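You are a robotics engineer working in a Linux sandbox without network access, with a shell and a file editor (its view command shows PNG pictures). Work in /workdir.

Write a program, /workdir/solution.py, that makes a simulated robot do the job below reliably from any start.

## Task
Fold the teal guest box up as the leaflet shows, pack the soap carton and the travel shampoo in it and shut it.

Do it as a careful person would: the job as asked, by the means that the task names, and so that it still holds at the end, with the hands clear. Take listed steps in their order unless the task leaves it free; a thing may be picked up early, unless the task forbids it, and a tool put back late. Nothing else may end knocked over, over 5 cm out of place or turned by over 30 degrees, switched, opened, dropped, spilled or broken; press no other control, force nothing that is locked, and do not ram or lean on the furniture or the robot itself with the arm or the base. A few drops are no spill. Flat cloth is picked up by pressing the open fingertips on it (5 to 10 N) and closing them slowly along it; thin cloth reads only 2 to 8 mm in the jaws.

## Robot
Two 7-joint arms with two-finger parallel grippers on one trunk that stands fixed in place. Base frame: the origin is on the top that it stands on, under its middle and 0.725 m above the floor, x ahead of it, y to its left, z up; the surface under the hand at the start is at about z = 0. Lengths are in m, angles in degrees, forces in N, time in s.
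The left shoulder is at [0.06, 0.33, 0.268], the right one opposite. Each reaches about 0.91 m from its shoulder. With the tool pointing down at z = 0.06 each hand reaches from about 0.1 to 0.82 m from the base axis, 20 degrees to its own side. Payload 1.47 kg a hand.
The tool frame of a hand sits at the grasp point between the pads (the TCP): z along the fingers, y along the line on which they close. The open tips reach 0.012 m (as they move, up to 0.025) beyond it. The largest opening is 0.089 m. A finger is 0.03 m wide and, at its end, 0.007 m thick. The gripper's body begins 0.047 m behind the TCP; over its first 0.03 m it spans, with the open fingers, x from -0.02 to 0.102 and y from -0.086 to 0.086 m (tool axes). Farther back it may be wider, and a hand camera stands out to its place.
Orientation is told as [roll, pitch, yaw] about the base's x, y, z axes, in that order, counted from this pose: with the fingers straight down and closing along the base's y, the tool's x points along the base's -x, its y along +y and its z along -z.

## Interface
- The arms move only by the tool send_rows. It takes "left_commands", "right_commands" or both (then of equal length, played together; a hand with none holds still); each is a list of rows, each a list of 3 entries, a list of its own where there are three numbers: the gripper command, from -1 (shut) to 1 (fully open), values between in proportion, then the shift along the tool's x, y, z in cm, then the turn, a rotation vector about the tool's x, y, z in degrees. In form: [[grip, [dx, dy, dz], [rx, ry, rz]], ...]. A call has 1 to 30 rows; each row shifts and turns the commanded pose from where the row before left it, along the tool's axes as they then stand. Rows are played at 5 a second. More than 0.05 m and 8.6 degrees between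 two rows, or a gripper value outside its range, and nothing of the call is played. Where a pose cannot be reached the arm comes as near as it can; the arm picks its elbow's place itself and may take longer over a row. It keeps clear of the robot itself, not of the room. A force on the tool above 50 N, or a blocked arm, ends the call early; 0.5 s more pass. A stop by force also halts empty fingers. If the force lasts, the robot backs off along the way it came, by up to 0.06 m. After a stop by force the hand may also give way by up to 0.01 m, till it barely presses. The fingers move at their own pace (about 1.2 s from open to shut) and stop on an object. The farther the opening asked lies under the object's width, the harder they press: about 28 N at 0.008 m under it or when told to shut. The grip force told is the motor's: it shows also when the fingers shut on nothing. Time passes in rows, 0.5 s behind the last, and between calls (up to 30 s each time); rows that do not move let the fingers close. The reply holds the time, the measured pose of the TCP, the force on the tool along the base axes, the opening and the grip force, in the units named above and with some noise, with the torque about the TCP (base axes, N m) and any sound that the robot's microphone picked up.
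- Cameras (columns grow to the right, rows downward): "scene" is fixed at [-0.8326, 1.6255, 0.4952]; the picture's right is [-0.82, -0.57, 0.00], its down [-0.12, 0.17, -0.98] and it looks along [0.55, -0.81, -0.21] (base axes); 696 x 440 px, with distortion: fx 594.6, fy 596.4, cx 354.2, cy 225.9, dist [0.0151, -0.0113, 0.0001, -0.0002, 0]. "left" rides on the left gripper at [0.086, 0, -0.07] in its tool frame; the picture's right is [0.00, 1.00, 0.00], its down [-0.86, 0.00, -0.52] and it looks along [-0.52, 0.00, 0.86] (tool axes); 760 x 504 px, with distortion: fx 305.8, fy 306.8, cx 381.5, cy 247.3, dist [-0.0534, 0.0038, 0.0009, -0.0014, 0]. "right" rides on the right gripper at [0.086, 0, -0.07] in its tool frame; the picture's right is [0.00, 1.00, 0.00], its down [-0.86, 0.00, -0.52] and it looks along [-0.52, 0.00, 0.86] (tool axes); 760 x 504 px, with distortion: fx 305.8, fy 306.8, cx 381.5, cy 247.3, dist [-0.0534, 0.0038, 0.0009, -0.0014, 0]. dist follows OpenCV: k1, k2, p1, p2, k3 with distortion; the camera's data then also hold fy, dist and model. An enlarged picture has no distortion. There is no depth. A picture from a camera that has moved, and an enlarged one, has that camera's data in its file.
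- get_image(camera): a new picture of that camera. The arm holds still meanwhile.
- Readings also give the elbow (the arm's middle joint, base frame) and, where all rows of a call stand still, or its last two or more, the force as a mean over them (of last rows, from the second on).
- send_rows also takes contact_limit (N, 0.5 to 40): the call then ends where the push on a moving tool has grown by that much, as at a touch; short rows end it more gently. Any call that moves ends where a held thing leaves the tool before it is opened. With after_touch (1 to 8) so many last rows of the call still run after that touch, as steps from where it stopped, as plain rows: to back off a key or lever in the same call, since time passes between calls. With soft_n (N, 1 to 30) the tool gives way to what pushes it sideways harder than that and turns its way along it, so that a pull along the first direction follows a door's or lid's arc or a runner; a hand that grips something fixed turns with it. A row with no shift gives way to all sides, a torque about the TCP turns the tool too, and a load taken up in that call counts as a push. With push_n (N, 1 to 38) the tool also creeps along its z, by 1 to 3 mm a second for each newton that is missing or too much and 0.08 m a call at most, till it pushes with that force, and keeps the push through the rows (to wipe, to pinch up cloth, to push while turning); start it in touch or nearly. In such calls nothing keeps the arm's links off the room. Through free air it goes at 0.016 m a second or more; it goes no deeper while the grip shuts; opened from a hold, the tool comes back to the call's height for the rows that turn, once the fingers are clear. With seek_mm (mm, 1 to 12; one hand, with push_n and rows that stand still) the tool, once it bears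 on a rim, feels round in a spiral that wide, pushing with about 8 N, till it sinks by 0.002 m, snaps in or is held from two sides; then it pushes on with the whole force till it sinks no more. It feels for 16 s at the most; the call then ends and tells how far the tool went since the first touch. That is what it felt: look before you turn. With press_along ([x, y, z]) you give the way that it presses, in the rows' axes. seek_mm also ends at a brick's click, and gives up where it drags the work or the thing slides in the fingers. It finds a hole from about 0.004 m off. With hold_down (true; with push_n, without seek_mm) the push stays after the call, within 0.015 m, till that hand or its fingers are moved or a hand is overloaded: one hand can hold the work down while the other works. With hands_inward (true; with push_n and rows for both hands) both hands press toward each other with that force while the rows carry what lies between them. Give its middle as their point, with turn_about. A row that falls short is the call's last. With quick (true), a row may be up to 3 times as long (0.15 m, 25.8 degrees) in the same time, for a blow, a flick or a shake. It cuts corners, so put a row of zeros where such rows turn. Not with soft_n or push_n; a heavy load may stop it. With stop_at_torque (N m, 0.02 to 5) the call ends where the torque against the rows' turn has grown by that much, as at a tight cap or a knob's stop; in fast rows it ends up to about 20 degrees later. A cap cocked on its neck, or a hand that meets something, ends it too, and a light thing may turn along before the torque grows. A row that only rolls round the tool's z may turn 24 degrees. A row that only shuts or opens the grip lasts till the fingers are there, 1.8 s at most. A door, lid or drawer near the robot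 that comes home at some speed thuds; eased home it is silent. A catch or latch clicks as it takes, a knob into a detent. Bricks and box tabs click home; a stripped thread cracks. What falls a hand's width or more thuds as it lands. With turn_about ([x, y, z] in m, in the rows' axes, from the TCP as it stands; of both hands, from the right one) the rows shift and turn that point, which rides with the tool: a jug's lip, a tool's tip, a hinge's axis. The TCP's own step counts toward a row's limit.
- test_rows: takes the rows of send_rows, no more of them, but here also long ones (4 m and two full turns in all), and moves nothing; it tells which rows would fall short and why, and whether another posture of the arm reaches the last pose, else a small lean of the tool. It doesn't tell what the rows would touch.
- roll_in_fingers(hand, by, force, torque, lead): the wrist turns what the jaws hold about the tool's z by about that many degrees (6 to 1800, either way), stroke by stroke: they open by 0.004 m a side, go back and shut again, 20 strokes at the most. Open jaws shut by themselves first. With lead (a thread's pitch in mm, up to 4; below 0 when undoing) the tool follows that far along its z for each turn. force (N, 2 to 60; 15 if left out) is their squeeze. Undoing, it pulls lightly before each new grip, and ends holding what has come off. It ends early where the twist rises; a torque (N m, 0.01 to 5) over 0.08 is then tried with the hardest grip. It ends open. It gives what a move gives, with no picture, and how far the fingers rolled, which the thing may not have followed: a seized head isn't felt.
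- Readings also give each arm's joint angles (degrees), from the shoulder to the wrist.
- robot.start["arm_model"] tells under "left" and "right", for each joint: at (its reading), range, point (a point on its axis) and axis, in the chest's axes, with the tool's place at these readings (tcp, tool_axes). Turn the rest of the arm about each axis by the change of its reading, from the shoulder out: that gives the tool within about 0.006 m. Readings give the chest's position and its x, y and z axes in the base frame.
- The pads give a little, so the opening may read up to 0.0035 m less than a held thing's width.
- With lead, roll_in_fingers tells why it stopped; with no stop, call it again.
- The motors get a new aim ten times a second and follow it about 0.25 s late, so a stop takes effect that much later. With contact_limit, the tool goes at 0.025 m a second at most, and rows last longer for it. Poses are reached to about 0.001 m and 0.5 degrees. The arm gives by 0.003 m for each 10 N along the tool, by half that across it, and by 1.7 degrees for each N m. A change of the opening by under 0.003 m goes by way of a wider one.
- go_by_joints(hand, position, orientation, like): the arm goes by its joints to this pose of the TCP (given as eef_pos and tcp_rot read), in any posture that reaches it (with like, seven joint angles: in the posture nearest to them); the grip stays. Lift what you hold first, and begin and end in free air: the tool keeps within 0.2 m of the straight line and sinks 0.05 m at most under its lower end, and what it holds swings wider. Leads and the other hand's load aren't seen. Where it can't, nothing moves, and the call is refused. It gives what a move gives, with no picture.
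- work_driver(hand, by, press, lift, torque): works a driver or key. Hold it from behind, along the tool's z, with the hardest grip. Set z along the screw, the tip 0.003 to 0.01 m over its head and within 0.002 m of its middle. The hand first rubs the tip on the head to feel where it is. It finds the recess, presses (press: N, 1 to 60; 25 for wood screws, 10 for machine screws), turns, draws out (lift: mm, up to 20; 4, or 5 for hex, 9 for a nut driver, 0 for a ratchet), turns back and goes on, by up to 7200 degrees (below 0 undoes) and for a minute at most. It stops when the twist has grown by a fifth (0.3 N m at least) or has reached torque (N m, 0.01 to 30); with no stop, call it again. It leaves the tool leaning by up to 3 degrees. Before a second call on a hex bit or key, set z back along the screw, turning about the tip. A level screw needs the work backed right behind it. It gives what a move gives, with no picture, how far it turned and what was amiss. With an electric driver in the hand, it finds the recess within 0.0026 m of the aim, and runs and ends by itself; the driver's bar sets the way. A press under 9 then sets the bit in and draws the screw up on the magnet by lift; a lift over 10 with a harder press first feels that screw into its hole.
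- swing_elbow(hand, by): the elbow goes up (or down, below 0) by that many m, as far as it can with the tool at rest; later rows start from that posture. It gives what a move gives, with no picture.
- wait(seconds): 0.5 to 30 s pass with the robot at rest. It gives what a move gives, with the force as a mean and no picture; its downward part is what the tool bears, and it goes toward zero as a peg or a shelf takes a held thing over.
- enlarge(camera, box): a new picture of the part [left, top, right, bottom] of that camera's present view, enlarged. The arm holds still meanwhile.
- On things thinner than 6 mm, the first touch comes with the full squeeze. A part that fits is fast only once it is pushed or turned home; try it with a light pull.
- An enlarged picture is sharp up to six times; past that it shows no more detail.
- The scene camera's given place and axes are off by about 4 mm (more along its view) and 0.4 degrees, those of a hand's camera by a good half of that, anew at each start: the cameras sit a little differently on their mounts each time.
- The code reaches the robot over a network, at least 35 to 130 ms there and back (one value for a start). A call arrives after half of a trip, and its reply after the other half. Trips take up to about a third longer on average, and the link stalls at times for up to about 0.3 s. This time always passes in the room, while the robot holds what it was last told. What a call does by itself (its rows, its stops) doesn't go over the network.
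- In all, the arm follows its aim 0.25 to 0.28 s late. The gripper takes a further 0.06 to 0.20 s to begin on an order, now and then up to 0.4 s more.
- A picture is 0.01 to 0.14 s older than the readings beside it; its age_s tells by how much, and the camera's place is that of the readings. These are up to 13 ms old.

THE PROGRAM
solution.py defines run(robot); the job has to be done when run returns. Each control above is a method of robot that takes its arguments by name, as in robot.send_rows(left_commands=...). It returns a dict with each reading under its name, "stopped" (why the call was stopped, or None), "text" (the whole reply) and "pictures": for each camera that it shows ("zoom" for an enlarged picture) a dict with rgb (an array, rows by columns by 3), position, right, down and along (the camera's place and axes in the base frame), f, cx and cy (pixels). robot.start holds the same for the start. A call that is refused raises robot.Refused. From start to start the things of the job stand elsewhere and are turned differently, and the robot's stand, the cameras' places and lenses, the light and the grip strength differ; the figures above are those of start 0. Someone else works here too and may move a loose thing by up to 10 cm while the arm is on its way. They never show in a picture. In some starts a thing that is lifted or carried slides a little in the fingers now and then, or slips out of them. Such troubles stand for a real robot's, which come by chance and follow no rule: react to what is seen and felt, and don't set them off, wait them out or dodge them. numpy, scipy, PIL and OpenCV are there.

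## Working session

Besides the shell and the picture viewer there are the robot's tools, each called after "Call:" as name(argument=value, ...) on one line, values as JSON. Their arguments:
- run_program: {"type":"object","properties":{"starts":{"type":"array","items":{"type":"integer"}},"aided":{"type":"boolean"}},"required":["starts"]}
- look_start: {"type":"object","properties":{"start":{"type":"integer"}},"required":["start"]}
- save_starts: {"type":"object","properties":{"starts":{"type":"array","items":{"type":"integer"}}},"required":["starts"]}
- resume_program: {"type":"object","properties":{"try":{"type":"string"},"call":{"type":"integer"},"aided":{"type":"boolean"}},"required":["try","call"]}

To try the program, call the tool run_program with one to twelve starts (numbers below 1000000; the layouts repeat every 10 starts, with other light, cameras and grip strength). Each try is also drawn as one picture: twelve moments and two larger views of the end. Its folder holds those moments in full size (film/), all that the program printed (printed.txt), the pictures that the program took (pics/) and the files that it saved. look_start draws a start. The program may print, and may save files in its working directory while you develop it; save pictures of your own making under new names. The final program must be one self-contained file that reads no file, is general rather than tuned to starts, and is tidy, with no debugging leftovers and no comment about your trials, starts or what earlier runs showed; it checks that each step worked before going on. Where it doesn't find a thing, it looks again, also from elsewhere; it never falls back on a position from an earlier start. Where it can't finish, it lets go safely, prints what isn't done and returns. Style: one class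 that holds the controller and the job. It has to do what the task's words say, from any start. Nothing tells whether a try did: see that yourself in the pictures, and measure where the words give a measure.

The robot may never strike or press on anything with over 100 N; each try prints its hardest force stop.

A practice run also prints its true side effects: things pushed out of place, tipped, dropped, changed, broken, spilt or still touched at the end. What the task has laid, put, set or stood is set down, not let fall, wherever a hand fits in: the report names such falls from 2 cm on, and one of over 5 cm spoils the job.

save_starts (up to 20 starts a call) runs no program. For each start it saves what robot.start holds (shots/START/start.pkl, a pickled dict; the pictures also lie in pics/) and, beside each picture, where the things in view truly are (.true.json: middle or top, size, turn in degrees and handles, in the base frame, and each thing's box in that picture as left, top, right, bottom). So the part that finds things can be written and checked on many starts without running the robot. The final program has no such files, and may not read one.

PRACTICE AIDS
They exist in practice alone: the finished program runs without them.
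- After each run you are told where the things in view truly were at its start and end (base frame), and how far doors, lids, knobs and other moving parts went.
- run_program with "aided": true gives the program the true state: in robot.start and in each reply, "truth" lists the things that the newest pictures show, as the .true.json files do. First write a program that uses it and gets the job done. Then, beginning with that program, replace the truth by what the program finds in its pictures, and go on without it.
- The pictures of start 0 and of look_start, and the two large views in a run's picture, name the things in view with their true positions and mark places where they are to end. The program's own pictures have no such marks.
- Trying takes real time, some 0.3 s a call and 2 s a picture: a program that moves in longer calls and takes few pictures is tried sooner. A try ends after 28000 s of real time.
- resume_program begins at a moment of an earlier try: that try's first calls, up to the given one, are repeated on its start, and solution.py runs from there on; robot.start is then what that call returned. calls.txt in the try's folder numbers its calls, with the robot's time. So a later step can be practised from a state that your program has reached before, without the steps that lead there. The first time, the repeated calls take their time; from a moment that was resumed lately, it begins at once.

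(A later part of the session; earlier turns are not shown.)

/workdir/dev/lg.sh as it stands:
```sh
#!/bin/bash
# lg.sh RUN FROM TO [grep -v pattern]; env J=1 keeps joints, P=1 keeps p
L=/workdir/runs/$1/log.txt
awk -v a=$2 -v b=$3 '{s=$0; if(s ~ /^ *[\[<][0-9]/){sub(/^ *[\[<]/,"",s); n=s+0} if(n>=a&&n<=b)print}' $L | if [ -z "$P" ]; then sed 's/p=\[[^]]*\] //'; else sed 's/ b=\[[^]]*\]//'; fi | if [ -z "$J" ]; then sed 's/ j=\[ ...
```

```bash
cd /workdir; W=220 dev/lg.sh 044_start304 340 500
```

```text
340 rise<travel<pinch l b=[50.1 2.5 79.] e=[-0.4 -1.8 -7.7]/0 F=[-0.4,0.0,-0.2] w=0.1 
341 by_joints<true_up<rise l b=[51.8 2. 86.9] e=[0.1 -0. 0.2]/0 F=[0.4,0.3,-0.8] w=0.1 
342 travel<pinch<raise_back l b=[89.1 91.1 86.7] e=[-0.5 0.6 -0.1]/0 F=[0.6,-0.3,0.1] w=34.5 
 <343> check_box<pinch: box=[0.292,0.023,0.001] yaw=90.0 tilt=0 FW=79 LBE=84 LIW=15 LWT=49 RBE=84 RFE=86 RIW=14 ROW=24 RWT=49
 (343) ok 101/106(107) err -0.6 -1.0 -0.3 
344 pinch<raise_back<lock_walls l b=[89.7 85.8 27.8] e=[0.1 0. 0.8]/0 F=[0.6,-0.1,1.0] w=34.5 
345 set_gap<grip_card<pinch l b=[90.1 86.1 26.9] e=[-0.3 0.4 -0.]/0 F=[0.2,-0.2,-1.0] w=1.7 
346 raise_back<lock_walls l b=[89.9 60.2 38.] e=[-0.6 0.2 -0.3]/1 F=[-0.8,0.1,1.2] w=1.7 
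347 travel<pinch<raise_back r b=[-271.4 1.4 119.9] e=[0.2 1. -0.1]/0 F=[-0.5,-0.1,0.0] w=35.1 
 <route right [0.001]
348 by_joints<travel<pinch r b=[-86.7 78.3 95.5] e=[-0.2 0.6 0.2]/0 F=[-0.5,-0.6,0.5] w=35.1 CROWD1=0.010 
 <349> check_box<pinch: box=[0.291,0.023,0.001] yaw=89.0 tilt=0 BW=44 LBE=84 LIW=15 LOW=24 LWT=49 RBE=90 RFE=86 RIW=14 ROW=24 RWT=49
 (349) ok 91/104(104) err -0.1 0.6 -0.1 
350 pinch<raise_back<lock_walls r b=[-88.3 55.9 38.6] e=[-0.2 0.3 0.3]/0 F=[0.4,0.6,-0.1] w=35.1 
351 set_gap<grip_card<pinch r b=[-88.2 55.1 38.7] e=[0.6 0.4 0.4]/0 F=[-0.5,0.1,0.3] w=1.9 
352 set_gap<let_go<raise_back l b=[88.8 59.2 37.6] e=[-0.9 0.5 -0.7]/0 F=[0.6,0.1,0.1] w=34.7 
353 let_go<raise_back<lock_walls l b=[88.6 19.7 83.3] e=[0. -0.4 -0.9]/0 F=[0.0,0.5,0.2] w=34.7 
354 rise<raise_back<lock_walls l b=[88.3 19.4 119.6] e=[0.2 -0.7 -0.4]/0 F=[-0.5,-0.2,-0.5] w=34.7 
355 raise_back<lock_walls r b=[-87.8 29.2 27.5] e=[-0.1 0.4 -0.3]/0 F=[-0.8,-0.3,1.0] w=1.9 
356 rise<travel<roll_side l b=[88.7 19.9 131.8] e=[-0.2 -0.2 -1.2]/0 F=[-0.6,0.0,-0.4] w=35.0 
357 travel<roll_side<lock_side l b=[133.5 1.4 54.2] e=[-1.4 0.7 1.2]/0 F=[-0.1,0.7,-0.5] w=88.2 
358 roll_side<lock_side<lock_walls l b=[75.8 0.9 67.] e=[-0.9 -0. 0.7]/0 F=[-0.2,0.5,0.4] w=48.6 
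359 roll_side<lock_side<lock_walls l b=[75.8 0.9 67.] e=[-0.9 -0. 0.7]/0 F=[0.0,-0.5,0.3] w=48.6 
 <360> outer up: box=[0.293,0.023,0.001] yaw=89.0 tilt=0 BW=89 LBE=91 LFE=87 LIW=15 LOW=24 LWT=48 RBE=89 RFE=89 RIW=14 ROW=88 RWT=45
361 roll_side<lock_side<lock_walls l b=[82. -0.4 25.7] e=[0.3 -0.5 9.7]/0 F=[0.2,0.5,-0.1] w=21.2 row 28 (left hand): the held thing left the tool
362 roll_side<lock_side<lock_walls l b=[81.6 -1.2 22.1] e=[1.1 -0.9 6.1]/0 F=[-0.5,0.8,-1.4] w=21.2 row 3 (left hand): the held thing left the tool
363 roll_side<lock_side<lock_walls l b=[81.5 -1.1 17.8] e=[1. -1. 1.8]/0 F=[1.4,0.6,0.9] w=20.6 
364 stroke_down<roll_side<lock_side l b=[88.6 0.2 15.4] e=[-0.2 0.3 -0.6]/0 F=[1.0,2.4,0.7] w=6.4 
 <365> shut: box=[0.292,0.023,0.001] yaw=89.0 tilt=0 BW=89 LBE=91 LFE=87 LIW=15 LOW=24 LWT=48 RBE=90 RFE=90 RIW=119 ROW=90 RWT=61
366 stroke_down<roll_side<lock_side l b=[87.8 -1. 8.9] e=[1. -0.2 3.9]/0 F=[0.5,5.4,8.5] w=6.4 O=[-1 -2 0] 
 <367> pulled: box=[0.292,0.022,0.001] yaw=89.0 tilt=0 BW=89 LBE=91 LFE=87 LIW=15 LOW=24 LWT=48 RBE=90 RFE=90 RIW=115 ROW=90 RWT=65
368 set_gap<let_go<stroke_down l b=[87.9 -0.4 5.8] e=[0.4 -0. 0.8]/0 F=[-0.1,0.0,-0.2] w=30.2 
369 let_go<stroke_down<roll_side l b=[88.2 -0.5 65.6] e=[0.5 0.3 0.6]/0 F=[-1.7,0.4,1.1] w=30.2 
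 <370> lock_side: box=[0.29,0.024,0.001] yaw=90.0 tilt=0 BW=89 LBE=90 LFE=87 LIW=15 LOW=24 LWT=48 RBE=87 RFE=86 RIW=64 ROW=59 RWT=47
 (370) REJ 10/23(33) err 23.1 0.5 4.3 BA+5 be--6 o++29 r++43 i++26 
 <370> MISHAP the box does not look as it should
371 set_gap<hands_off r b=[-88.2 29.4 26.8] e=[-0.2 -0.1 -0.1]/0 F=[0.4,-0.1,0.4] w=35.2 
372 rise<hands_off l b=[89.6 -1.6 219.1] e=[1.1 1.4 -1.1]/0 F=[-0.1,0.5,-0.1] w=30.2 
373 by_joints<true_up<rise l b=[88.6 -0.4 220.4] e=[0. 0.4 0.2]/0 F=[0.0,-0.2,0.0] w=30.2 
374 rise<hands_off r b=[-85.2 30.9 220.] e=[-1.6 2.9 -0.3]/0 F=[0.0,0.5,-0.3] w=35.2 
375 by_joints<true_up<rise r b=[-87.9 29.5 220.] e=[-0.3 0.2 -0.2]/0 F=[-0.5,0.9,-0.3] w=35.2 
376 hands_off l b=[128.2 -5.8 220.3] e=[-1.3 0.6 0.1]/0 F=[0.0,0.0,-0.4] w=30.2 
376 hands_off r b=[-128.9 37.3 219.6] e=[-1.5 -1.3 -0.7]/0 F=[-0.5,-0.1,-1.0] w=35.2 
377 by_joints<true_up<rise r b=[-128. 36.1 220.6] e=[-0.3 -0.4 0.4]/0 F=[0.4,0.0,-0.5] w=35.2 
378 travel<survey r b=[-183. -13.6 239.8] e=[0.4 0. -0.2]/0 F=[-0.3,0.6,0.3] w=88.1 
379 travel<survey l b=[137.5 -7. 240.5] e=[0.1 0.6 0.5]/0 F=[0.2,0.3,-0.1] w=88.6 
 <380> survey: box=[0.292,0.025,0.001] yaw=90.0 tilt=0 LBE=84 LFE=87 LIW=15 LOW=23 LWT=44 RBE=86 RFE=86 RIW=60 ROW=49 RWT=43
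 <381> survey: box=[0.292,0.025,0.001] yaw=90.0 tilt=0 LBE=84 LFE=87 LIW=15 LOW=23 LWT=44 RBE=86 RFE=86 RIW=60 ROW=49 RWT=43
382 travel<survey l b=[116.8 2.6 220.8] e=[0.1 0.1 0.5]/0 F=[0.1,-0.3,-0.2] w=88.6 
 <route right [0.001]
383 by_joints<travel<survey r b=[-163. -2.7 239.8] e=[-0.1 0.2 -0.2]/0 F=[0.9,0.5,0.0] w=88.1 
384 travel<survey r b=[-163.7 -3.1 221.3] e=[0.3 -0.5 1.]/0 F=[0.5,0.0,0.1] w=88.1 
 <385> survey: box=[0.293,0.025,0.001] yaw=90.0 tilt=0 FW=80 LBE=84 LFE=87 LIW=15 LOW=23 LWT=44 RBE=86 RFE=86 RIW=60 ROW=49 RWT=43
 <386> survey: box=[0.293,0.025,0.001] yaw=90.0 tilt=0 FW=80 LBE=84 LFE=87 LIW=15 LOW=23 LWT=44 RBE=86 RFE=86 RIW=60 ROW=49 RWT=43
 <find_box [np.float64(0.87),np.float64(0.92)]
 (386) survey err -0.1 0.5 0.1 fe+-23 r++25 i+-27 soap:[1 1] shampoo:[-2 -2] 
387 travel<park<make_room r b=[-273.5 0.6 117.8] e=[2.5 1.4 -2.2]/0 F=[-0.9,0.5,0.3] w=88.1 
388 travel<pinch<raise_back l b=[115.3 2.5 220.6] e=[-0.3 0.2 0.3]/0 F=[0.0,-0.4,-0.9] w=35.2 
 <route left [0.001]
389 by_joints<travel<pinch l b=[88.2 27.9 87.1] e=[-0. -0.3 -0.1]/0 F=[-0.1,-1.3,-0.5] w=35.2 
 <390> check_box<pinch: box=[0.293,0.025,0.001] yaw=90.0 tilt=0 BW=47 FW=80 LBE=84 LIW=15 LOW=23 LWT=44 L=-38 RBE=86 RFE=86 RIW=60 ROW=49 RWT=43
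 (390) ok 54/62(64) err -0.3 0.0 0.3 fe+-23 r++25 i+-26 
391 pinch<raise_back<lock_walls l b=[90.1 62.4 38.5] e=[0.1 1.3 0.4]/0 F=[1.1,0.9,-0.9] w=35.2 
392 set_gap<grip_card<pinch l b=[88.6 61.4 39.4] e=[1.1 -0.2 1.3]/1 F=[3.7,0.0,1.3] w=2.4 
393 raise_back<lock_walls l b=[89.5 59.1 37.7] e=[0.1 0.6 -0.6]/0 F=[1.9,1.6,-0.4] w=2.0 
394 by_joints<true_up<rise r b=[-274.7 4.1 119.6] e=[0.5 0.1 -0.4]/0 F=[-0.1,-1.0,0.0] w=88.1 
395 travel<pinch<raise_back r b=[-275.2 4.4 120.4] e=[0.2 -0.5 0.4]/0 F=[0.0,0.0,-0.9] w=34.4 
 <route right [0.001]
396 by_joints<travel<pinch r b=[-88.5 78.4 94.8] e=[0. -0.4 -0.5]/1 F=[1.3,-1.3,0.9] w=34.9 CROWD1=0.009 
 <397> check_box<pinch: box=[0.286,-0.032,0.033] yaw=89.0 tilt=20 BW=48 LBE=167 LIW=17 LOW=115 LWT=40 L=-36 RBE=43 RFE=85 RIW=34 ROW=27 RWT=50
 (397) REJ 11/96(110) err 68.5 -14.6 16.6 LI-15 be--84 o--92 fe+-22 be++44 o++22 r++18 
 <397> MISHAP the box does not look as it should
398 set_gap<hands_off l b=[88.1 58.9 38.6] e=[1.3 -1.7 0.7]/1 F=[0.7,1.1,-0.1] w=35.4 
399 rise<hands_off l b=[88. 58.1 120.3] e=[2.2 -1.7 1.1]/1 F=[0.0,0.1,0.7] w=35.4 
400 by_joints<true_up<rise l b=[89.9 59.9 119.6] e=[0.3 0.2 0.3]/0 F=[0.1,0.4,-1.3] w=35.4 
401 rise<hands_off r b=[-88. 78.7 119.3] e=[-0.3 0.3 0.1]/0 F=[1.3,-0.3,-0.6] w=34.4 CROWD0=0.022 
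402 hands_off l b=[131.1 56.2 118.6] e=[0. 1.5 -0.7]/0 F=[0.6,0.4,0.4] w=35.4 
402 hands_off r b=[-127.6 83.2 119.2] e=[-0.8 0.5 -0.]/0 F=[0.9,-0.6,0.3] w=34.4 CROWD0=0.067 
403 travel<survey r b=[-128.3 82.1 118.9] e=[0.3 -0.2 -0.3]/0 F=[1.1,-0.3,-0.3] w=88.7 CROWD0=0.056 
 <route right [0.001]
404 by_joints<travel<survey r b=[-185.1 -6.2 240.5] e=[0.2 -0.4 0.5]/0 F=[-0.6,0.0,0.2] w=88.7 
405 travel<survey l b=[130.4 55.4 119.] e=[0.7 0.8 -0.3]/0 F=[1.3,-0.2,0.3] w=88.5 
 <route left [0.001]
406 by_joints<travel<survey l b=[135.3 -7.7 240.1] e=[-0.1 0.1 0.1]/0 F=[0.1,-0.4,0.6] w=88.5 
 <407> survey: box=[0.281,0.0,0.001] yaw=87.0 tilt=0 LBE=89 LFE=88 LIW=17 LOW=62 LWT=40 RBE=68 RFE=85 RIW=49 ROW=40 RWT=45
 <408> survey: box=[0.281,0.0,0.001] yaw=87.0 tilt=0 LBE=89 LFE=88 LIW=17 LOW=62 LWT=40 RBE=68 RFE=85 RIW=49 ROW=40 RWT=45
409 travel<survey l b=[114.3 3. 210.2] e=[-0.6 -0.9 0.2]/0 F=[-0.8,0.0,0.0] w=88.5 
 <route right [0.001]
410 by_joints<travel<survey r b=[-164.4 4.4 239.7] e=[-0.5 0.4 -0.3]/0 F=[0.7,0.1,0.8] w=88.7 
411 travel<survey r b=[-164.2 3.3 210.8] e=[0.6 0.5 0.8]/0 F=[-0.2,0.1,0.6] w=88.7 
 <412> survey: box=[0.281,0.0,0.001] yaw=87.0 tilt=0 LBE=89 LFE=88 LIW=17 LOW=62 LWT=40 RBE=68 RFE=85 RIW=49 ROW=40 RWT=45
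 <413> survey: box=[0.281,0.0,0.001] yaw=87.0 tilt=0 LBE=89 LFE=88 LIW=17 LOW=62 LWT=40 RBE=68 RFE=85 RIW=49 ROW=40 RWT=45
 <find_box [np.float64(0.94),np.float64(0.93)]
 (413) survey err -0.0 0.2 -0.5 i-+5 r++10 i+-5 soap:[1 1] shampoo:[-2 -2] 
 <carry left -0.019499999999999927 4
414 travel<park<make_room r b=[-249.3 -23.5 119.9] e=[-1. -0.2 -0.1]/0 F=[-0.1,0.1,0.0] w=88.7 
415 travel<pinch<carry l b=[-56.8 -94.5 78.5] e=[-1.1 -1.7 -2.3]/0 F=[-0.1,-0.6,0.4] w=59.6 
 <416> check_box<pinch: box=[0.281,0.0,0.001] yaw=87.0 tilt=0 BW=49 FW=62 LBE=89 LFE=88 LIW=17 LOW=62 LWT=40 RBE=68 RFE=85 RIW=49 ROW=40 RWT=45
 (416) ok 64/67(68) err 0.4 -0.5 -0.2 r--5 i-+5 r++10 i+-5 
417 pinch<carry l b=[-54.5 -67.8 24.6] e=[-1.3 1.3 -1.9]/0 F=[0.2,1.5,-0.1] w=59.6 
418 set_gap<grip_card<pinch l b=[-56.4 -69.5 26.2] e=[0.3 -0.7 -0.3]/0 F=[0.5,0.1,2.5] w=2.2 
419 carry<bring_to l b=[-26.7 -68.7 29.1] e=[0.3 -0.1 0.1]/0 F=[0.0,-0.5,0.3] w=2.2 
420 let_go<carry l b=[-53.9 -70.4 27.2] e=[0.2 1.1 0.7]/0 F=[0.9,-0.3,0.1] w=2.2 
421 set_gap<let_go<carry l b=[-53.9 -70.7 27.3] e=[0.6 1.1 0.9]/0 F=[0.7,0.2,-0.2] w=49.9 
422 let_go<carry l b=[-55.1 -92.9 81.3] e=[-2.6 -0.1 0.4]/0 F=[-0.3,0.1,-0.6] w=49.9 
 <423> carry: box=[0.291,0.027,0.001] yaw=90.0 tilt=0 BW=50 FW=65 LBE=89 LFE=88 LIW=17 LOW=61 LWT=40 RBE=69 RFE=86 RIW=49 ROW=40 RWT=45
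 (423) ok 71/74(72) err -0.7 0.8 0.1 r--5 r++10 i+-5 
424 rise<travel<pinch l b=[-55.8 -93.4 88.2] e=[-1.7 0.7 0.9]/0 F=[0.0,-0.5,-0.4] w=49.9 
425 by_joints<true_up<rise l b=[-56.5 -95.4 87.] e=[0.3 -0. -0.3]/0 F=[-0.5,-0.5,-0.8] w=49.9 
426 travel<pinch<raise_back l b=[-56.7 -95.3 86.7] e=[0.1 -0.2 -0.5]/0 F=[-0.3,0.8,0.2] w=35.0 
 <route left [0.001]
427 by_joints<travel<pinch l b=[88.2 27.4 87.2] e=[0.5 -0.3 -0.]/0 F=[-0.8,0.3,-0.6] w=35.0 
 <428> check_box<pinch: box=[0.291,0.027,0.001] yaw=90.0 tilt=0 BW=49 FW=65 LBE=89 LFE=88 LIW=17 LWT=40 L=-38 RBE=69 RFE=86 RIW=49 ROW=40 RWT=45
 (428) ok 53/60(62) err -1.5 -0.7 -0.3 r--5 r++9 i+-7 
429 pinch<raise_back<lock_walls l b=[93. 40.6 71.4] e=[23.8 4. 33.3]/2 F=[-1.9,0.7,-3.0] w=38.1 row 3 (left hand): the force on the tool passed its limit at 66 N 
430 set_gap<grip_card<pinch l b=[91.8 37.8 72.3] e=[2.7 -1.2 0.9]/1 F=[-0.5,-0.7,-0.3] w=2.1 
431 raise_back<lock_walls l b=[87.3 58.3 40.8] e=[2.8 -1.6 2.5]/1 F=[-0.8,0.4,3.9] w=2.1 
432 travel<pinch<raise_back r b=[-275.3 1.2 120.5] e=[-0.9 0.2 0.5]/0 F=[0.3,0.0,0.6] w=34.4 O=[-1 1 3] 
 <route right [0.001]
433 by_joints<travel<pinch r b=[-87.9 79.1 95.] e=[-0.7 0.3 -0.3]/0 F=[0.3,0.2,-0.5] w=34.4 O=[-1 0 3] CROWD1=0.010 
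 <434> check_box<pinch: box=[0.285,-0.039,0.012] yaw=91.0 tilt=7 BW=58 LBE=89 LIW=25 LWT=50 L=-57 RBE=66 RFE=86 RIW=57 ROW=7 RWT=33
 (434) REJ 22/66(88) err -3.0 5.1 -0.1 BA-10 LI+23 be-+5 r--14 fe+-6 o++32 r++21 i+-14 
 <434> MISHAP the box does not look as it should
435 set_gap<hands_off l b=[87.2 58.3 40.2] e=[-0.7 0.1 -0.2]/1 F=[-0.1,0.0,-0.3] w=34.8 
436 rise<hands_off l b=[87.4 56.2 139.4] e=[1.5 0.3 -2.2]/1 F=[-0.8,-0.3,0.8] w=34.8 
437 by_joints<true_up<rise l b=[87. 57.7 140.9] e=[-0. -0.1 -0.8]/0 F=[0.5,-0.8,-0.3] w=34.8 
438 rise<hands_off r b=[-88.2 78. 142.] e=[0.6 0.1 0.3]/0 F=[-1.2,0.2,0.4] w=34.4 CROWD0=0.034 
439 hands_off l b=[125.9 53.6 141.7] e=[-0.7 -0.9 0.1]/0 F=[1.3,-0.3,-0.7] w=34.8 
439 hands_off r b=[-126.5 81.7 140.2] e=[1.6 1.5 -1.5]/0 F=[-0.8,-0.7,0.6] w=34.4 CROWD0=0.074 
440 by_joints<true_up<rise r b=[-128.4 83.4 141.3] e=[-0.1 -0.3 -0.4]/0 F=[-0.1,1.0,0.7] w=34.4 CROWD0=0.077 
441 travel<survey r b=[-128.4 83.1 141.4] e=[0.3 -0.3 -0.2]/0 F=[0.6,0.6,-0.5] w=88.5 CROWD0=0.069 
 <route right [0.001]
442 by_joints<travel<survey r b=[-185.5 -9.5 240.4] e=[0.3 0. 0.4]/0 F=[0.1,0.0,0.1] w=88.5 
443 travel<survey l b=[126.9 53.2 142.4] e=[-0.3 0.1 0.8]/0 F=[-0.9,-0.9,-0.4] w=88.5 
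 <route left [0.001]
444 by_joints<travel<survey l b=[134.4 -8.2 239.8] e=[0.5 -0.1 -0.2]/0 F=[0.5,0.5,-0.8] w=88.5 
 <445> survey: box=[0.296,-0.032,0.001] yaw=92.0 tilt=0 LBE=89 LFE=87 LIW=24 LOW=62 LWT=49 RBE=66 RFE=86 RIW=50 ROW=20 RWT=38
 <446> survey: box=[0.296,-0.032,0.001] yaw=92.0 tilt=0 LBE=89 LFE=87 LIW=24 LOW=62 LWT=49 RBE=66 RFE=86 RIW=50 ROW=20 RWT=38
447 travel<survey l b=[114.3 2.2 210.9] e=[0.1 -0.2 0.9]/0 F=[-0.9,-0.4,0.1] w=88.5 
 <route right [0.001]
448 by_joints<travel<survey r b=[-165.4 1.1 240.1] e=[-0.2 0.1 0.1]/0 F=[-0.2,-0.5,0.3] w=88.5 
449 travel<survey r b=[-165.9 0.6 210.9] e=[0.2 -0.4 0.9]/0 F=[-0.5,0.2,0.9] w=88.5 
 <450> survey: box=[0.296,-0.032,0.001] yaw=92.0 tilt=0 FW=65 LBE=89 LFE=87 LIW=24 LOW=62 LWT=49 RBE=66 RFE=86 RIW=50 ROW=20 RWT=38
 <451> survey: box=[0.296,-0.032,0.001] yaw=92.0 tilt=0 FW=65 LBE=89 LFE=87 LIW=24 LOW=62 LWT=49 RBE=66 RFE=86 RIW=50 ROW=20 RWT=38
 <find_box [np.float64(0.91),np.float64(0.91)]
 (451) survey err -0.3 0.1 -0.6 r++11 i+-11 soap:[1 1] shampoo:[-2 -2] 
 <carry left -0.03583306050677778 4
452 travel<park<make_room r b=[-217.2 11.5 120.4] e=[-0.1 0.3 0.4]/0 F=[0.3,-0.3,-1.0] w=88.5 
453 travel<pinch<carry l b=[55.3 -94.9 81.7] e=[-0.6 0.2 0.8]/0 F=[0.2,0.5,0.0] w=60.3 
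 <454> check_box<pinch: box=[0.297,-0.032,0.001] yaw=92.0 tilt=0 FW=65 LBE=89 LFE=87 LIW=24 LOW=62 LWT=49 RBE=66 RFE=85 RIW=50 ROW=20 RWT=38
 (454) ok 143/147(150) err -0.8 0.4 -0.5 r++10 i+-10 
455 pinch<carry l b=[56.4 -69. 27.8] e=[-0.6 1. 1.3]/0 F=[0.3,-0.1,0.0] w=60.3 
456 set_gap<grip_card<pinch l b=[55.4 -69.9 28.1] e=[0.3 0. 1.6]/0 F=[0.8,-0.4,-0.1] w=2.0 
457 carry<bring_to l b=[111.6 -55.1 30.9] e=[0.4 0.2 1.9]/0 F=[0.7,-1.9,4.4] w=2.0 
458 let_go<carry l b=[54.7 -70.6 28.4] e=[0.4 -0.3 1.9]/0 F=[-1.4,1.3,5.0] w=2.0 
459 set_gap<let_go<carry l b=[55. -70.9 26.5] e=[0.8 -0. 0.]/0 F=[-1.3,-0.8,1.1] w=49.0 
460 let_go<carry l b=[55.6 -97.4 80.1] e=[1.9 0.6 -0.7]/0 F=[0.3,0.8,0.8] w=49.6 
 <461> carry: box=[0.292,0.026,0.001] yaw=90.0 tilt=0 BW=49 FW=65 LBE=89 LFE=88 LIW=24 LOW=61 LWT=49 RBE=66 RFE=85 RIW=50 ROW=20 RWT=38
 (461) ok 144/150(175) err -0.6 -0.1 0.2 r++9 i+-9 
462 rise<travel<pinch l b=[54.4 -95.2 86.7] e=[1.6 0.1 -0.6]/0 F=[-0.1,-0.5,-0.4] w=49.6 
463 by_joints<true_up<rise l b=[54.6 -94.4 87.1] e=[0.7 0.3 -0.1]/0 F=[1.4,0.4,0.3] w=49.6 
464 travel<pinch<raise_back l b=[54.1 -93.8 87.7] e=[0.1 -0.2 0.5]/0 F=[0.3,0.5,-0.1] w=34.2 
 <route left [0.001]
465 by_joints<travel<pinch l b=[88.3 28. 87.8] e=[-0.1 -0.2 0.5]/0 F=[0.6,-0.7,0.3] w=34.2 
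 <466> check_box<pinch: box=[0.293,0.026,0.001] yaw=90.0 tilt=0 BW=48 FW=65 LBE=89 LFE=88 LIW=24 LWT=49 L=-40 RBE=66 RFE=85 RIW=50 ROW=20 RWT=38
 (466) ok 57/62(63) err -0.6 -0.0 0.2 r++8 i+-10 
467 pinch<raise_back<lock_walls l b=[87.5 61.7 39.2] e=[1.6 -1. 1.1]/0 F=[0.5,-0.5,0.3] w=34.2 
468 set_gap<grip_card<pinch l b=[87.9 61.8 39.] e=[1.4 -0.6 0.9]/0 F=[0.4,0.9,1.1] w=0.0 
 <468> MISHAP the fingers missed the card
469 rise<hands_off l b=[88.9 61.1 132.] e=[0.8 1. 0.5]/0 F=[0.9,-0.2,-0.1] w=0.0 
470 rise<hands_off r b=[-276.1 4.3 131.1] e=[0. -1.1 -0.4]/0 F=[0.0,0.0,-0.2] w=88.5 
471 travel<survey l b=[88.2 63.4 130.8] e=[-1.6 0.3 -0.7]/0 F=[0.9,0.1,-0.1] w=88.5 
 <route left [0.001]
472 by_joints<travel<survey l b=[134.2 -7.4 239.8] e=[-0. -0.3 -0.2]/0 F=[-0.1,-1.0,0.0] w=88.5 
 <route right [0.001]
473 by_joints<travel<survey r b=[-185.1 -6.6 239.8] e=[0.2 0.3 -0.2]/0 F=[-0.2,0.5,-0.1] w=88.5 
 <474> survey: box=[0.295,0.029,0.001] yaw=92.0 tilt=0 FW=65 LBE=89 LFE=87 LIW=24 LOW=61 LWT=49 RBE=66 RFE=85 RIW=50 ROW=20 RWT=38
 <475> survey: box=[0.295,0.029,0.001] yaw=92.0 tilt=0 FW=65 LBE=89 LFE=87 LIW=24 LOW=61 LWT=49 RBE=66 RFE=85 RIW=50 ROW=20 RWT=38
476 travel<survey l b=[113.7 3. 210.5] e=[-0.4 -0.9 0.5]/0 F=[1.4,0.5,-0.7] w=88.5 
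 <route right [0.001]
477 by_joints<travel<survey r b=[-165.7 3.9 239.6] e=[-0.3 -0.3 -0.4]/0 F=[0.1,0.5,0.3] w=88.5 
478 travel<survey r b=[-164.6 4. 210.2] e=[-0.4 0.8 0.2]/0 F=[-0.6,0.3,-0.9] w=88.5 
 <479> survey: box=[0.295,0.029,0.001] yaw=92.0 tilt=0 FW=65 LBE=89 LFE=87 LIW=24 LOW=61 LWT=49 RBE=66 RFE=85 RIW=50 ROW=20 RWT=38
 <480> survey: box=[0.295,0.029,0.001] yaw=92.0 tilt=0 FW=65 LBE=89 LFE=87 LIW=24 LOW=61 LWT=49 RBE=66 RFE=85 RIW=50 ROW=20 RWT=38
 <find_box [np.float64(0.9),np.float64(0.9)]
 (480) survey err -0.5 -0.2 -0.6 r--9 i-+11 i+-5 soap:[1 1] shampoo:[-2 -2] 
481 travel<park<make_room r b=[-278.6 12.5 118.6] e=[-0.6 -0.2 -1.4]/0 F=[0.2,0.3,-0.3] w=88.5 
482 travel<pinch<raise_back l b=[110.6 1.9 210.3] e=[0.5 -0.9 0.3]/0 F=[0.7,-0.4,-0.5] w=34.7 
 <route left [0.001]
483 by_joints<travel<pinch l b=[88.5 28.1 87.4] e=[-0.2 -0. 0.1]/0 F=[0.3,-0.8,-0.5] w=34.7 
 <484> check_box<pinch: box=[0.295,0.029,0.001] yaw=92.0 tilt=0 BW=45 FW=65 LBE=89 LFE=87 LIW=24 LWT=49 L=-39 RBE=66 RFE=85 RIW=50 ROW=20 RWT=38
 (484) ok 61/66(68) err -1.1 -0.7 -0.5 r--9 i-+11 i+-6 
485 pinch<raise_back<lock_walls l b=[89.6 63. 37.2] e=[-0.3 0.3 -0.9]/0 F=[1.4,0.4,0.6] w=34.7 
486 set_gap<grip_card<pinch l b=[88.6 62.3 38.2] e=[0.4 -0.7 0.1]/0 F=[0.3,-0.4,0.7] w=0.1 
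 <486> MISHAP the fingers missed the card
487 rise<hands_off l b=[89.8 63.3 131.] e=[-1. 1.2 0.3]/0 F=[-1.1,0.8,-0.1] w=0.1 
488 rise<hands_off r b=[-278.4 12.4 131.5] e=[1.8 -0.8 0.8]/0 F=[-0.2,0.3,-0.1] w=88.5 
489 by_joints<true_up<rise r b=[-277.8 14.4 130.1] e=[-0.2 -0.3 -0.6]/0 F=[0.5,-0.4,0.2] w=88.5 
490 travel<survey l b=[88.7 63.6 131.4] e=[-1.3 0.1 0.7]/0 F=[0.3,-0.6,0.0] w=88.4 
 <route left [0.001]
491 by_joints<travel<survey l b=[131.5 -8. 240.1] e=[0.3 -0.4 0.1]/0 F=[0.2,0.2,0.0] w=89.0 
 <route right [0.001]
492 by_joints<travel<survey r b=[-188.1 0.6 240.] e=[0. -0.2 0.]/0 F=[-0.4,0.3,0.5] w=88.5 
 <493> survey: box=[0.296,0.03,0.001] yaw=92.0 tilt=0 FW=65 LBE=89 LFE=87 LIW=24 LOW=61 LWT=49 RBE=65 RFE=85 RIW=50 ROW=20 RWT=38
 <494> survey: box=[0.296,0.03,0.001] yaw=92.0 tilt=0 FW=65 LBE=89 LFE=87 LIW=24 LOW=61 LWT=49 RBE=65 RFE=85 RIW=50 ROW=20 RWT=38
495 travel<survey l b=[111.7 3.8 210.8] e=[-1. -0.6 0.8]/0 F=[-0.5,-0.6,0.5] w=89.0 
 <route right [0.001]
496 by_joints<travel<survey r b=[-167.5 10.3 239.7] e=[-0.3 0.2 -0.3]/0 F=[-0.4,0.3,0.1] w=88.5 
497 travel<survey r b=[-167.8 10. 209.8] e=[0. -0.1 -0.2]/0 F=[-0.2,0.0,0.0] w=88.5 
 <498> survey: box=[0.296,0.03,0.001] yaw=92.0 tilt=0 FW=65 LBE=89 LFE=87 LIW=24 LOW=61 LWT=49 RBE=65 RFE=85 RIW=50 ROW=20 RWT=38
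 <499> survey: box=[0.296,0.03,0.001] yaw=92.0 tilt=0 FW=65 LBE=89 LFE=87 LIW=24 LOW=61 LWT=49 RBE=65 RFE=85 RIW=50 ROW=20 RWT=38
 <find_box [np.float64(0.91),np.float64(0.91)]
 (499) survey err -0.7 0.1 -0.4 r--16 i-+19 soap:[1 1] shampoo:[-2 -2] 
```

```bash
cd /workdir; for d in runs/044_*; do echo "== $d"; grep -h -A0 "shut:\|pulled:\|stroke_down<roll_side\|> lock_side\|click" $d/log.txt | head -12 | sed 's/p=\[[^]]*\] //; s/ j=\[[^]]*\]//; s/box=.*tilt=[0-9]*//; s/<roll_side<lock_side//; s/  */ /g' | cut -c1-150 | grep -v "let_go" | head -7; done
```

```text
== runs/044_start300
[311 517s] stroke_down l b=[88.8 1. 15.3] e=[-1. 0.5 -0.7]/0 F=[0.4, -0.4, -0.3] w=6.3 
 <312> shut: BW=88 LBE=89 LFE=86 LIW=17 LOW=22 LWT=44 RBE=90 RFE=90 RIW=115 ROW=90 RWT=65
[313 519s] stroke_down l b=[87.1 -0.3 7.3] e=[ 0.3 -0.6 2.3]/0 F=[0.2, 1.0, 5.4] w=6.3 
 <314> pulled: BW=89 LBE=90 LFE=86 LIW=17 LOW=22 LWT=44 RBE=90 RFE=90 RIW=111 ROW=90 RWT=69
--
 <317> lock_side: BW=88 LBE=88 LFE=86 LIW=17 LOW=22 LWT=44 RBE=87 RFE=84 RIW=63 ROW=60 RWT=48
--
== runs/044_start301
[265 466s] stroke_down l b=[88. 0.1 16.8] e=[-0.1 -0.3 0.8]/0 F=[-0.6, 0.7, -0.4] w=6.3 
 <266> shut: BW=89 LBE=91 LFE=88 LIW=15 LOW=25 LWT=47 RBE=90 RFE=90 RIW=109 ROW=90 RWT=71
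[267 468s] stroke_down l b=[87.9 -1.6 8.6] e=[ 1.5 -0.7 3.6]/0 F=[-0.4, 2.2, 8.3] w=6.3 
 <268> pulled: BW=89 LBE=91 LFE=88 LIW=15 LOW=25 LWT=47 RBE=90 RFE=90 RIW=102 ROW=90 RWT=78
--
 <271> lock_side: BW=89 LBE=91 LFE=88 LIW=15 LOW=25 LWT=47 RBE=90 RFE=90 RIW=101 ROW=90 RWT=78
--
== runs/044_start302
[291 503s] stroke_down l b=[88.8 0.3 15.3] e=[-0.3 0.5 -0.7]/0 F=[0.0, -1.2, 1.2] w=6.3 
 <292> shut: BW=90 LBE=90 LFE=87 LIW=16 LOW=25 LWT=48 RBE=90 RFE=90 RIW=112 ROW=90 RWT=69
[293 505s] stroke_down l b=[87.1 -2.1 7.6] e=[ 2.1 -0.6 2.6]/0 F=[-1.3, 0.3, 5.3] w=6.3 O=[0 1 3] 
 <294> pulled: BW=90 LBE=91 LFE=87 LIW=16 LOW=25 LWT=48 RBE=90 RFE=90 RIW=98 ROW=90 RWT=82
--
 <297> lock_side: LBE=91 LFE=87 LIW=16 LOW=25 LWT=48 RBE=90 RFE=90 RIW=97 ROW=90 RWT=82
--
== runs/044_start303
[300 512s] stroke_down r b=[-89. 0.5 16. ] e=[-0.5 -0.7 -0. ]/0 F=[0.2, -1.7, 0.1] w=6.2 
 <301> shut: BW=88 LBE=90 LFE=90 LIW=117 LOW=90 LWT=62 RBE=91 RFE=86 RIW=14 ROW=26 RWT=48
[302 514s] stroke_down r b=[-87.4 -0.9 8.1] e=[0.9 0.2 3.1]/0 F=[-2.3, -2.0, 8.9] w=6.2 
 <303> pulled: BW=89 LBE=90 LFE=90 LIW=110 LOW=90 LWT=70 RBE=91 RFE=86 RIW=14 ROW=26 RWT=48
--
 <306> lock_side: BW=88 LBE=87 LFE=86 LIW=63 LOW=60 LWT=49 RBE=90 RFE=86 RIW=14 ROW=26 RWT=48
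== runs/044_start304
[364 498s] stroke_down l b=[88.6 0.2 15.4] e=[-0.2 0.3 -0.6]/0 F=[1.0, 2.4, 0.7] w=6.4 
 <365> shut: BW=89 LBE=91 LFE=87 LIW=15 LOW=24 LWT=48 RBE=90 RFE=90 RIW=119 ROW=90 RWT=61
[366 500s] stroke_down l b=[87.8 -1. 8.9] e=[ 1. -0.2 3.9]/0 F=[0.5, 5.4, 8.5] w=6.4 O=[-1 -2 0] 
 <367> pulled: BW=89 LBE=91 LFE=87 LIW=15 LOW=24 LWT=48 RBE=90 RFE=90 RIW=115 ROW=90 RWT=65
--
 <370> lock_side: BW=89 LBE=90 LFE=87 LIW=15 LOW=24 LWT=48 RBE=87 RFE=86 RIW=64 ROW=59 RWT=47
== runs/044_start305
[306 532s] stroke_down r b=[-88.3 -1.1 15.6] e=[ 1.1 -0. -0.4]/0 F=[0.0, 0.5, 0.2] w=6.9 
 <307> shut: BW=88 LBE=90 LFE=90 LIW=119 LOW=90 LWT=60 RBE=90 RFE=87 RIW=13 ROW=24 RWT=50
[308 534s] stroke_down r b=[-87.6 -2.1 9.3] e=[2.1 0.6 4.3]/0 F=[0.6, -2.6, 8.2] w=6.3 
 <309> pulled: BW=89 LBE=90 LFE=90 LIW=112 LOW=90 LWT=68 RBE=91 RFE=87 RIW=13 ROW=24 RWT=50
--
 <312> lock_side: BW=89 LBE=87 LFE=86 LIW=64 LOW=60 LWT=48 RBE=90 RFE=87 RIW=13 ROW=24 RWT=50
== runs/044_start306
[259 443s] stroke_down r b=[-87.9 0.3 15.3] e=[-0.3 0.3 -0.7]/0 F=[-0.4, 1.6, -0.4] w=6.6 
 <260> shut: BW=88 LBE=90 LFE=90 LIW=108 LOW=90 LWT=72 RBE=90 RFE=84 RIW=14 ROW=25 RWT=47
[261 445s] stroke_down r b=[-86.9 -0.8 7.5] e=[0.8 1.7 2.5]/0 F=[-0.7, 0.1, 7.9] w=6.6 
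 <262> pulled: BW=89 LBE=90 LFE=90 LIW=101 LOW=90 LWT=80 RBE=91 RFE=84 RIW=14 ROW=25 RWT=47
--
 <265> lock_side: BW=89 LBE=90 LFE=90 LIW=99 LOW=90 LWT=80 RBE=91 RFE=84 RIW=14 ROW=25 RWT=47
--
== runs/044_start307
[246 423s] stroke_down l b=[87.7 -0.3 16.7] e=[ 0.3 -0.6 0.7]/0 F=[-0.1, 2.3, -0.3] w=6.9 O=[-1 -2 0] 
 <247> shut: BW=89 LBE=91 LFE=86 LIW=12 LOW=26 LWT=50 RBE=90 RFE=90 RIW=120 ROW=90 RWT=59
[248 425s] stroke_down l b=[88.1 -1.2 7.8] e=[ 1.2 -0.7 2.8]/0 F=[2.0, 3.4, 5.6] w=6.5 
 <249> pulled: BW=89 LBE=91 LFE=86 LIW=12 LOW=26 LWT=50 RBE=90 RFE=90 RIW=118 ROW=90 RWT=62
--
 <252> lock_side: BW=89 LBE=90 LFE=86 LIW=12 LOW=26 LWT=50 RBE=87 RFE=85 RIW=66 ROW=58 RWT=46
== runs/044_start308
[299 503s] stroke_down r b=[-88.5 -0.9 14.5] e=[ 0.9 -0.2 -1.5]/0 F=[0.2, -2.8, 0.6] w=6.7 
 <300> shut: BW=84 LBE=90 LFE=90 LIW=116 LOW=90 LWT=64 RBE=91 RFE=87 RIW=17 ROW=24 RWT=45
[301 505s] stroke_down r b=[-88.1 -1.6 6.8] e=[ 1.6 -0. 1.8]/0 F=[1.5, -2.4, 4.6] w=6.7 O=[-1 3 0] 
 <302> pulled: BW=84 LBE=90 LFE=90 LIW=112 LOW=90 LWT=68 RBE=91 RFE=87 RIW=17 ROW=24 RWT=45
--
 <305> lock_side: BW=84 LBE=84 LFE=87 LIW=64 LOW=59 LWT=47 RBE=89 RFE=87 RIW=17 ROW=24 RWT=45
== runs/044_start309
[270 463s] stroke_down l b=[88.7 -0.1 16.3] e=[0.1 0.4 0.3]/0 F=[-0.6, 0.6, 0.5] w=6.5 
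 <271> shut: BW=89 LBE=91 LFE=86 LIW=15 LOW=26 LWT=46 RBE=90 RFE=90 RIW=110 ROW=90 RWT=70
[272 465s] stroke_down l b=[87.6 -1.3 8.6] e=[ 1.3 -0.3 3.6]/0 F=[-0.2, 3.3, 8.4] w=6.5 O=[ 0 -4 0] 
 <273> pulled: BW=89 LBE=92 LFE=86 LIW=15 LOW=26 LWT=46 RBE=90 RFE=90 RIW=99 ROW=90 RWT=81
--
 <276> lock_side: BW=89 LBE=91 LFE=86 LIW=15 LOW=26 LWT=46 RBE=90 RFE=90 RIW=98 ROW=90 RWT=81
--
== runs/044_start319
[280 480s] stroke_down l b=[89.1 -0.3 15.3] e=[ 0.3 0.8 -0.7]/0 F=[1.4, 0.7, 0.4] w=6.5 
 <281> shut: BW=89 LBE=90 LFE=87 LIW=12 LOW=25 LWT=51 RBE=90 RFE=90 RIW=114 ROW=90 RWT=66
[282 482s] stroke_down l b=[86.7 -1.3 9.1] e=[ 1.3 -0.7 4.1]/0 F=[-0.6, 2.6, 9.5] w=6.5 
 <283> pulled: BW=90 LBE=91 LFE=87 LIW=12 LOW=25 LWT=51 RBE=90 RFE=90 RIW=104 ROW=90 RWT=76
--
 <286> lock_side: BW=89 LBE=90 LFE=87 LIW=12 LOW=25 LWT=51 RBE=90 RFE=90 RIW=102 ROW=90 RWT=77
--
== runs/044_start329
[271 469s] stroke_down l b=[89.1 -1.3 15.7] e=[ 1.4 0.8 -0.3]/0 F=[-0.8, -1.9, -0.3] w=6.4 
 <272> shut: BW=89 FW=83 LBE=91 LFE=85 LIW=14 LOW=26 LWT=50 RBE=90 RFE=90 RIW=107 ROW=90 RWT=73
[273 471s] stroke_down l b=[87.2 -2.3 9.8] e=[ 2.2 -0.2 4.8]/0 F=[-2.6, 1.7, 9.3] w=6.4 
 <274> pulled: BW=89 FW=84 LBE=92 LFE=85 LIW=14 LOW=26 LWT=50 RBE=90 RFE=90 RIW=99 ROW=90 RWT=82
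--
 <277> lock_side: BW=90 LBE=92 LFE=85 LIW=14 LOW=26 LWT=50 RBE=90 RFE=90 RIW=98 ROW=90 RWT=82
--
```

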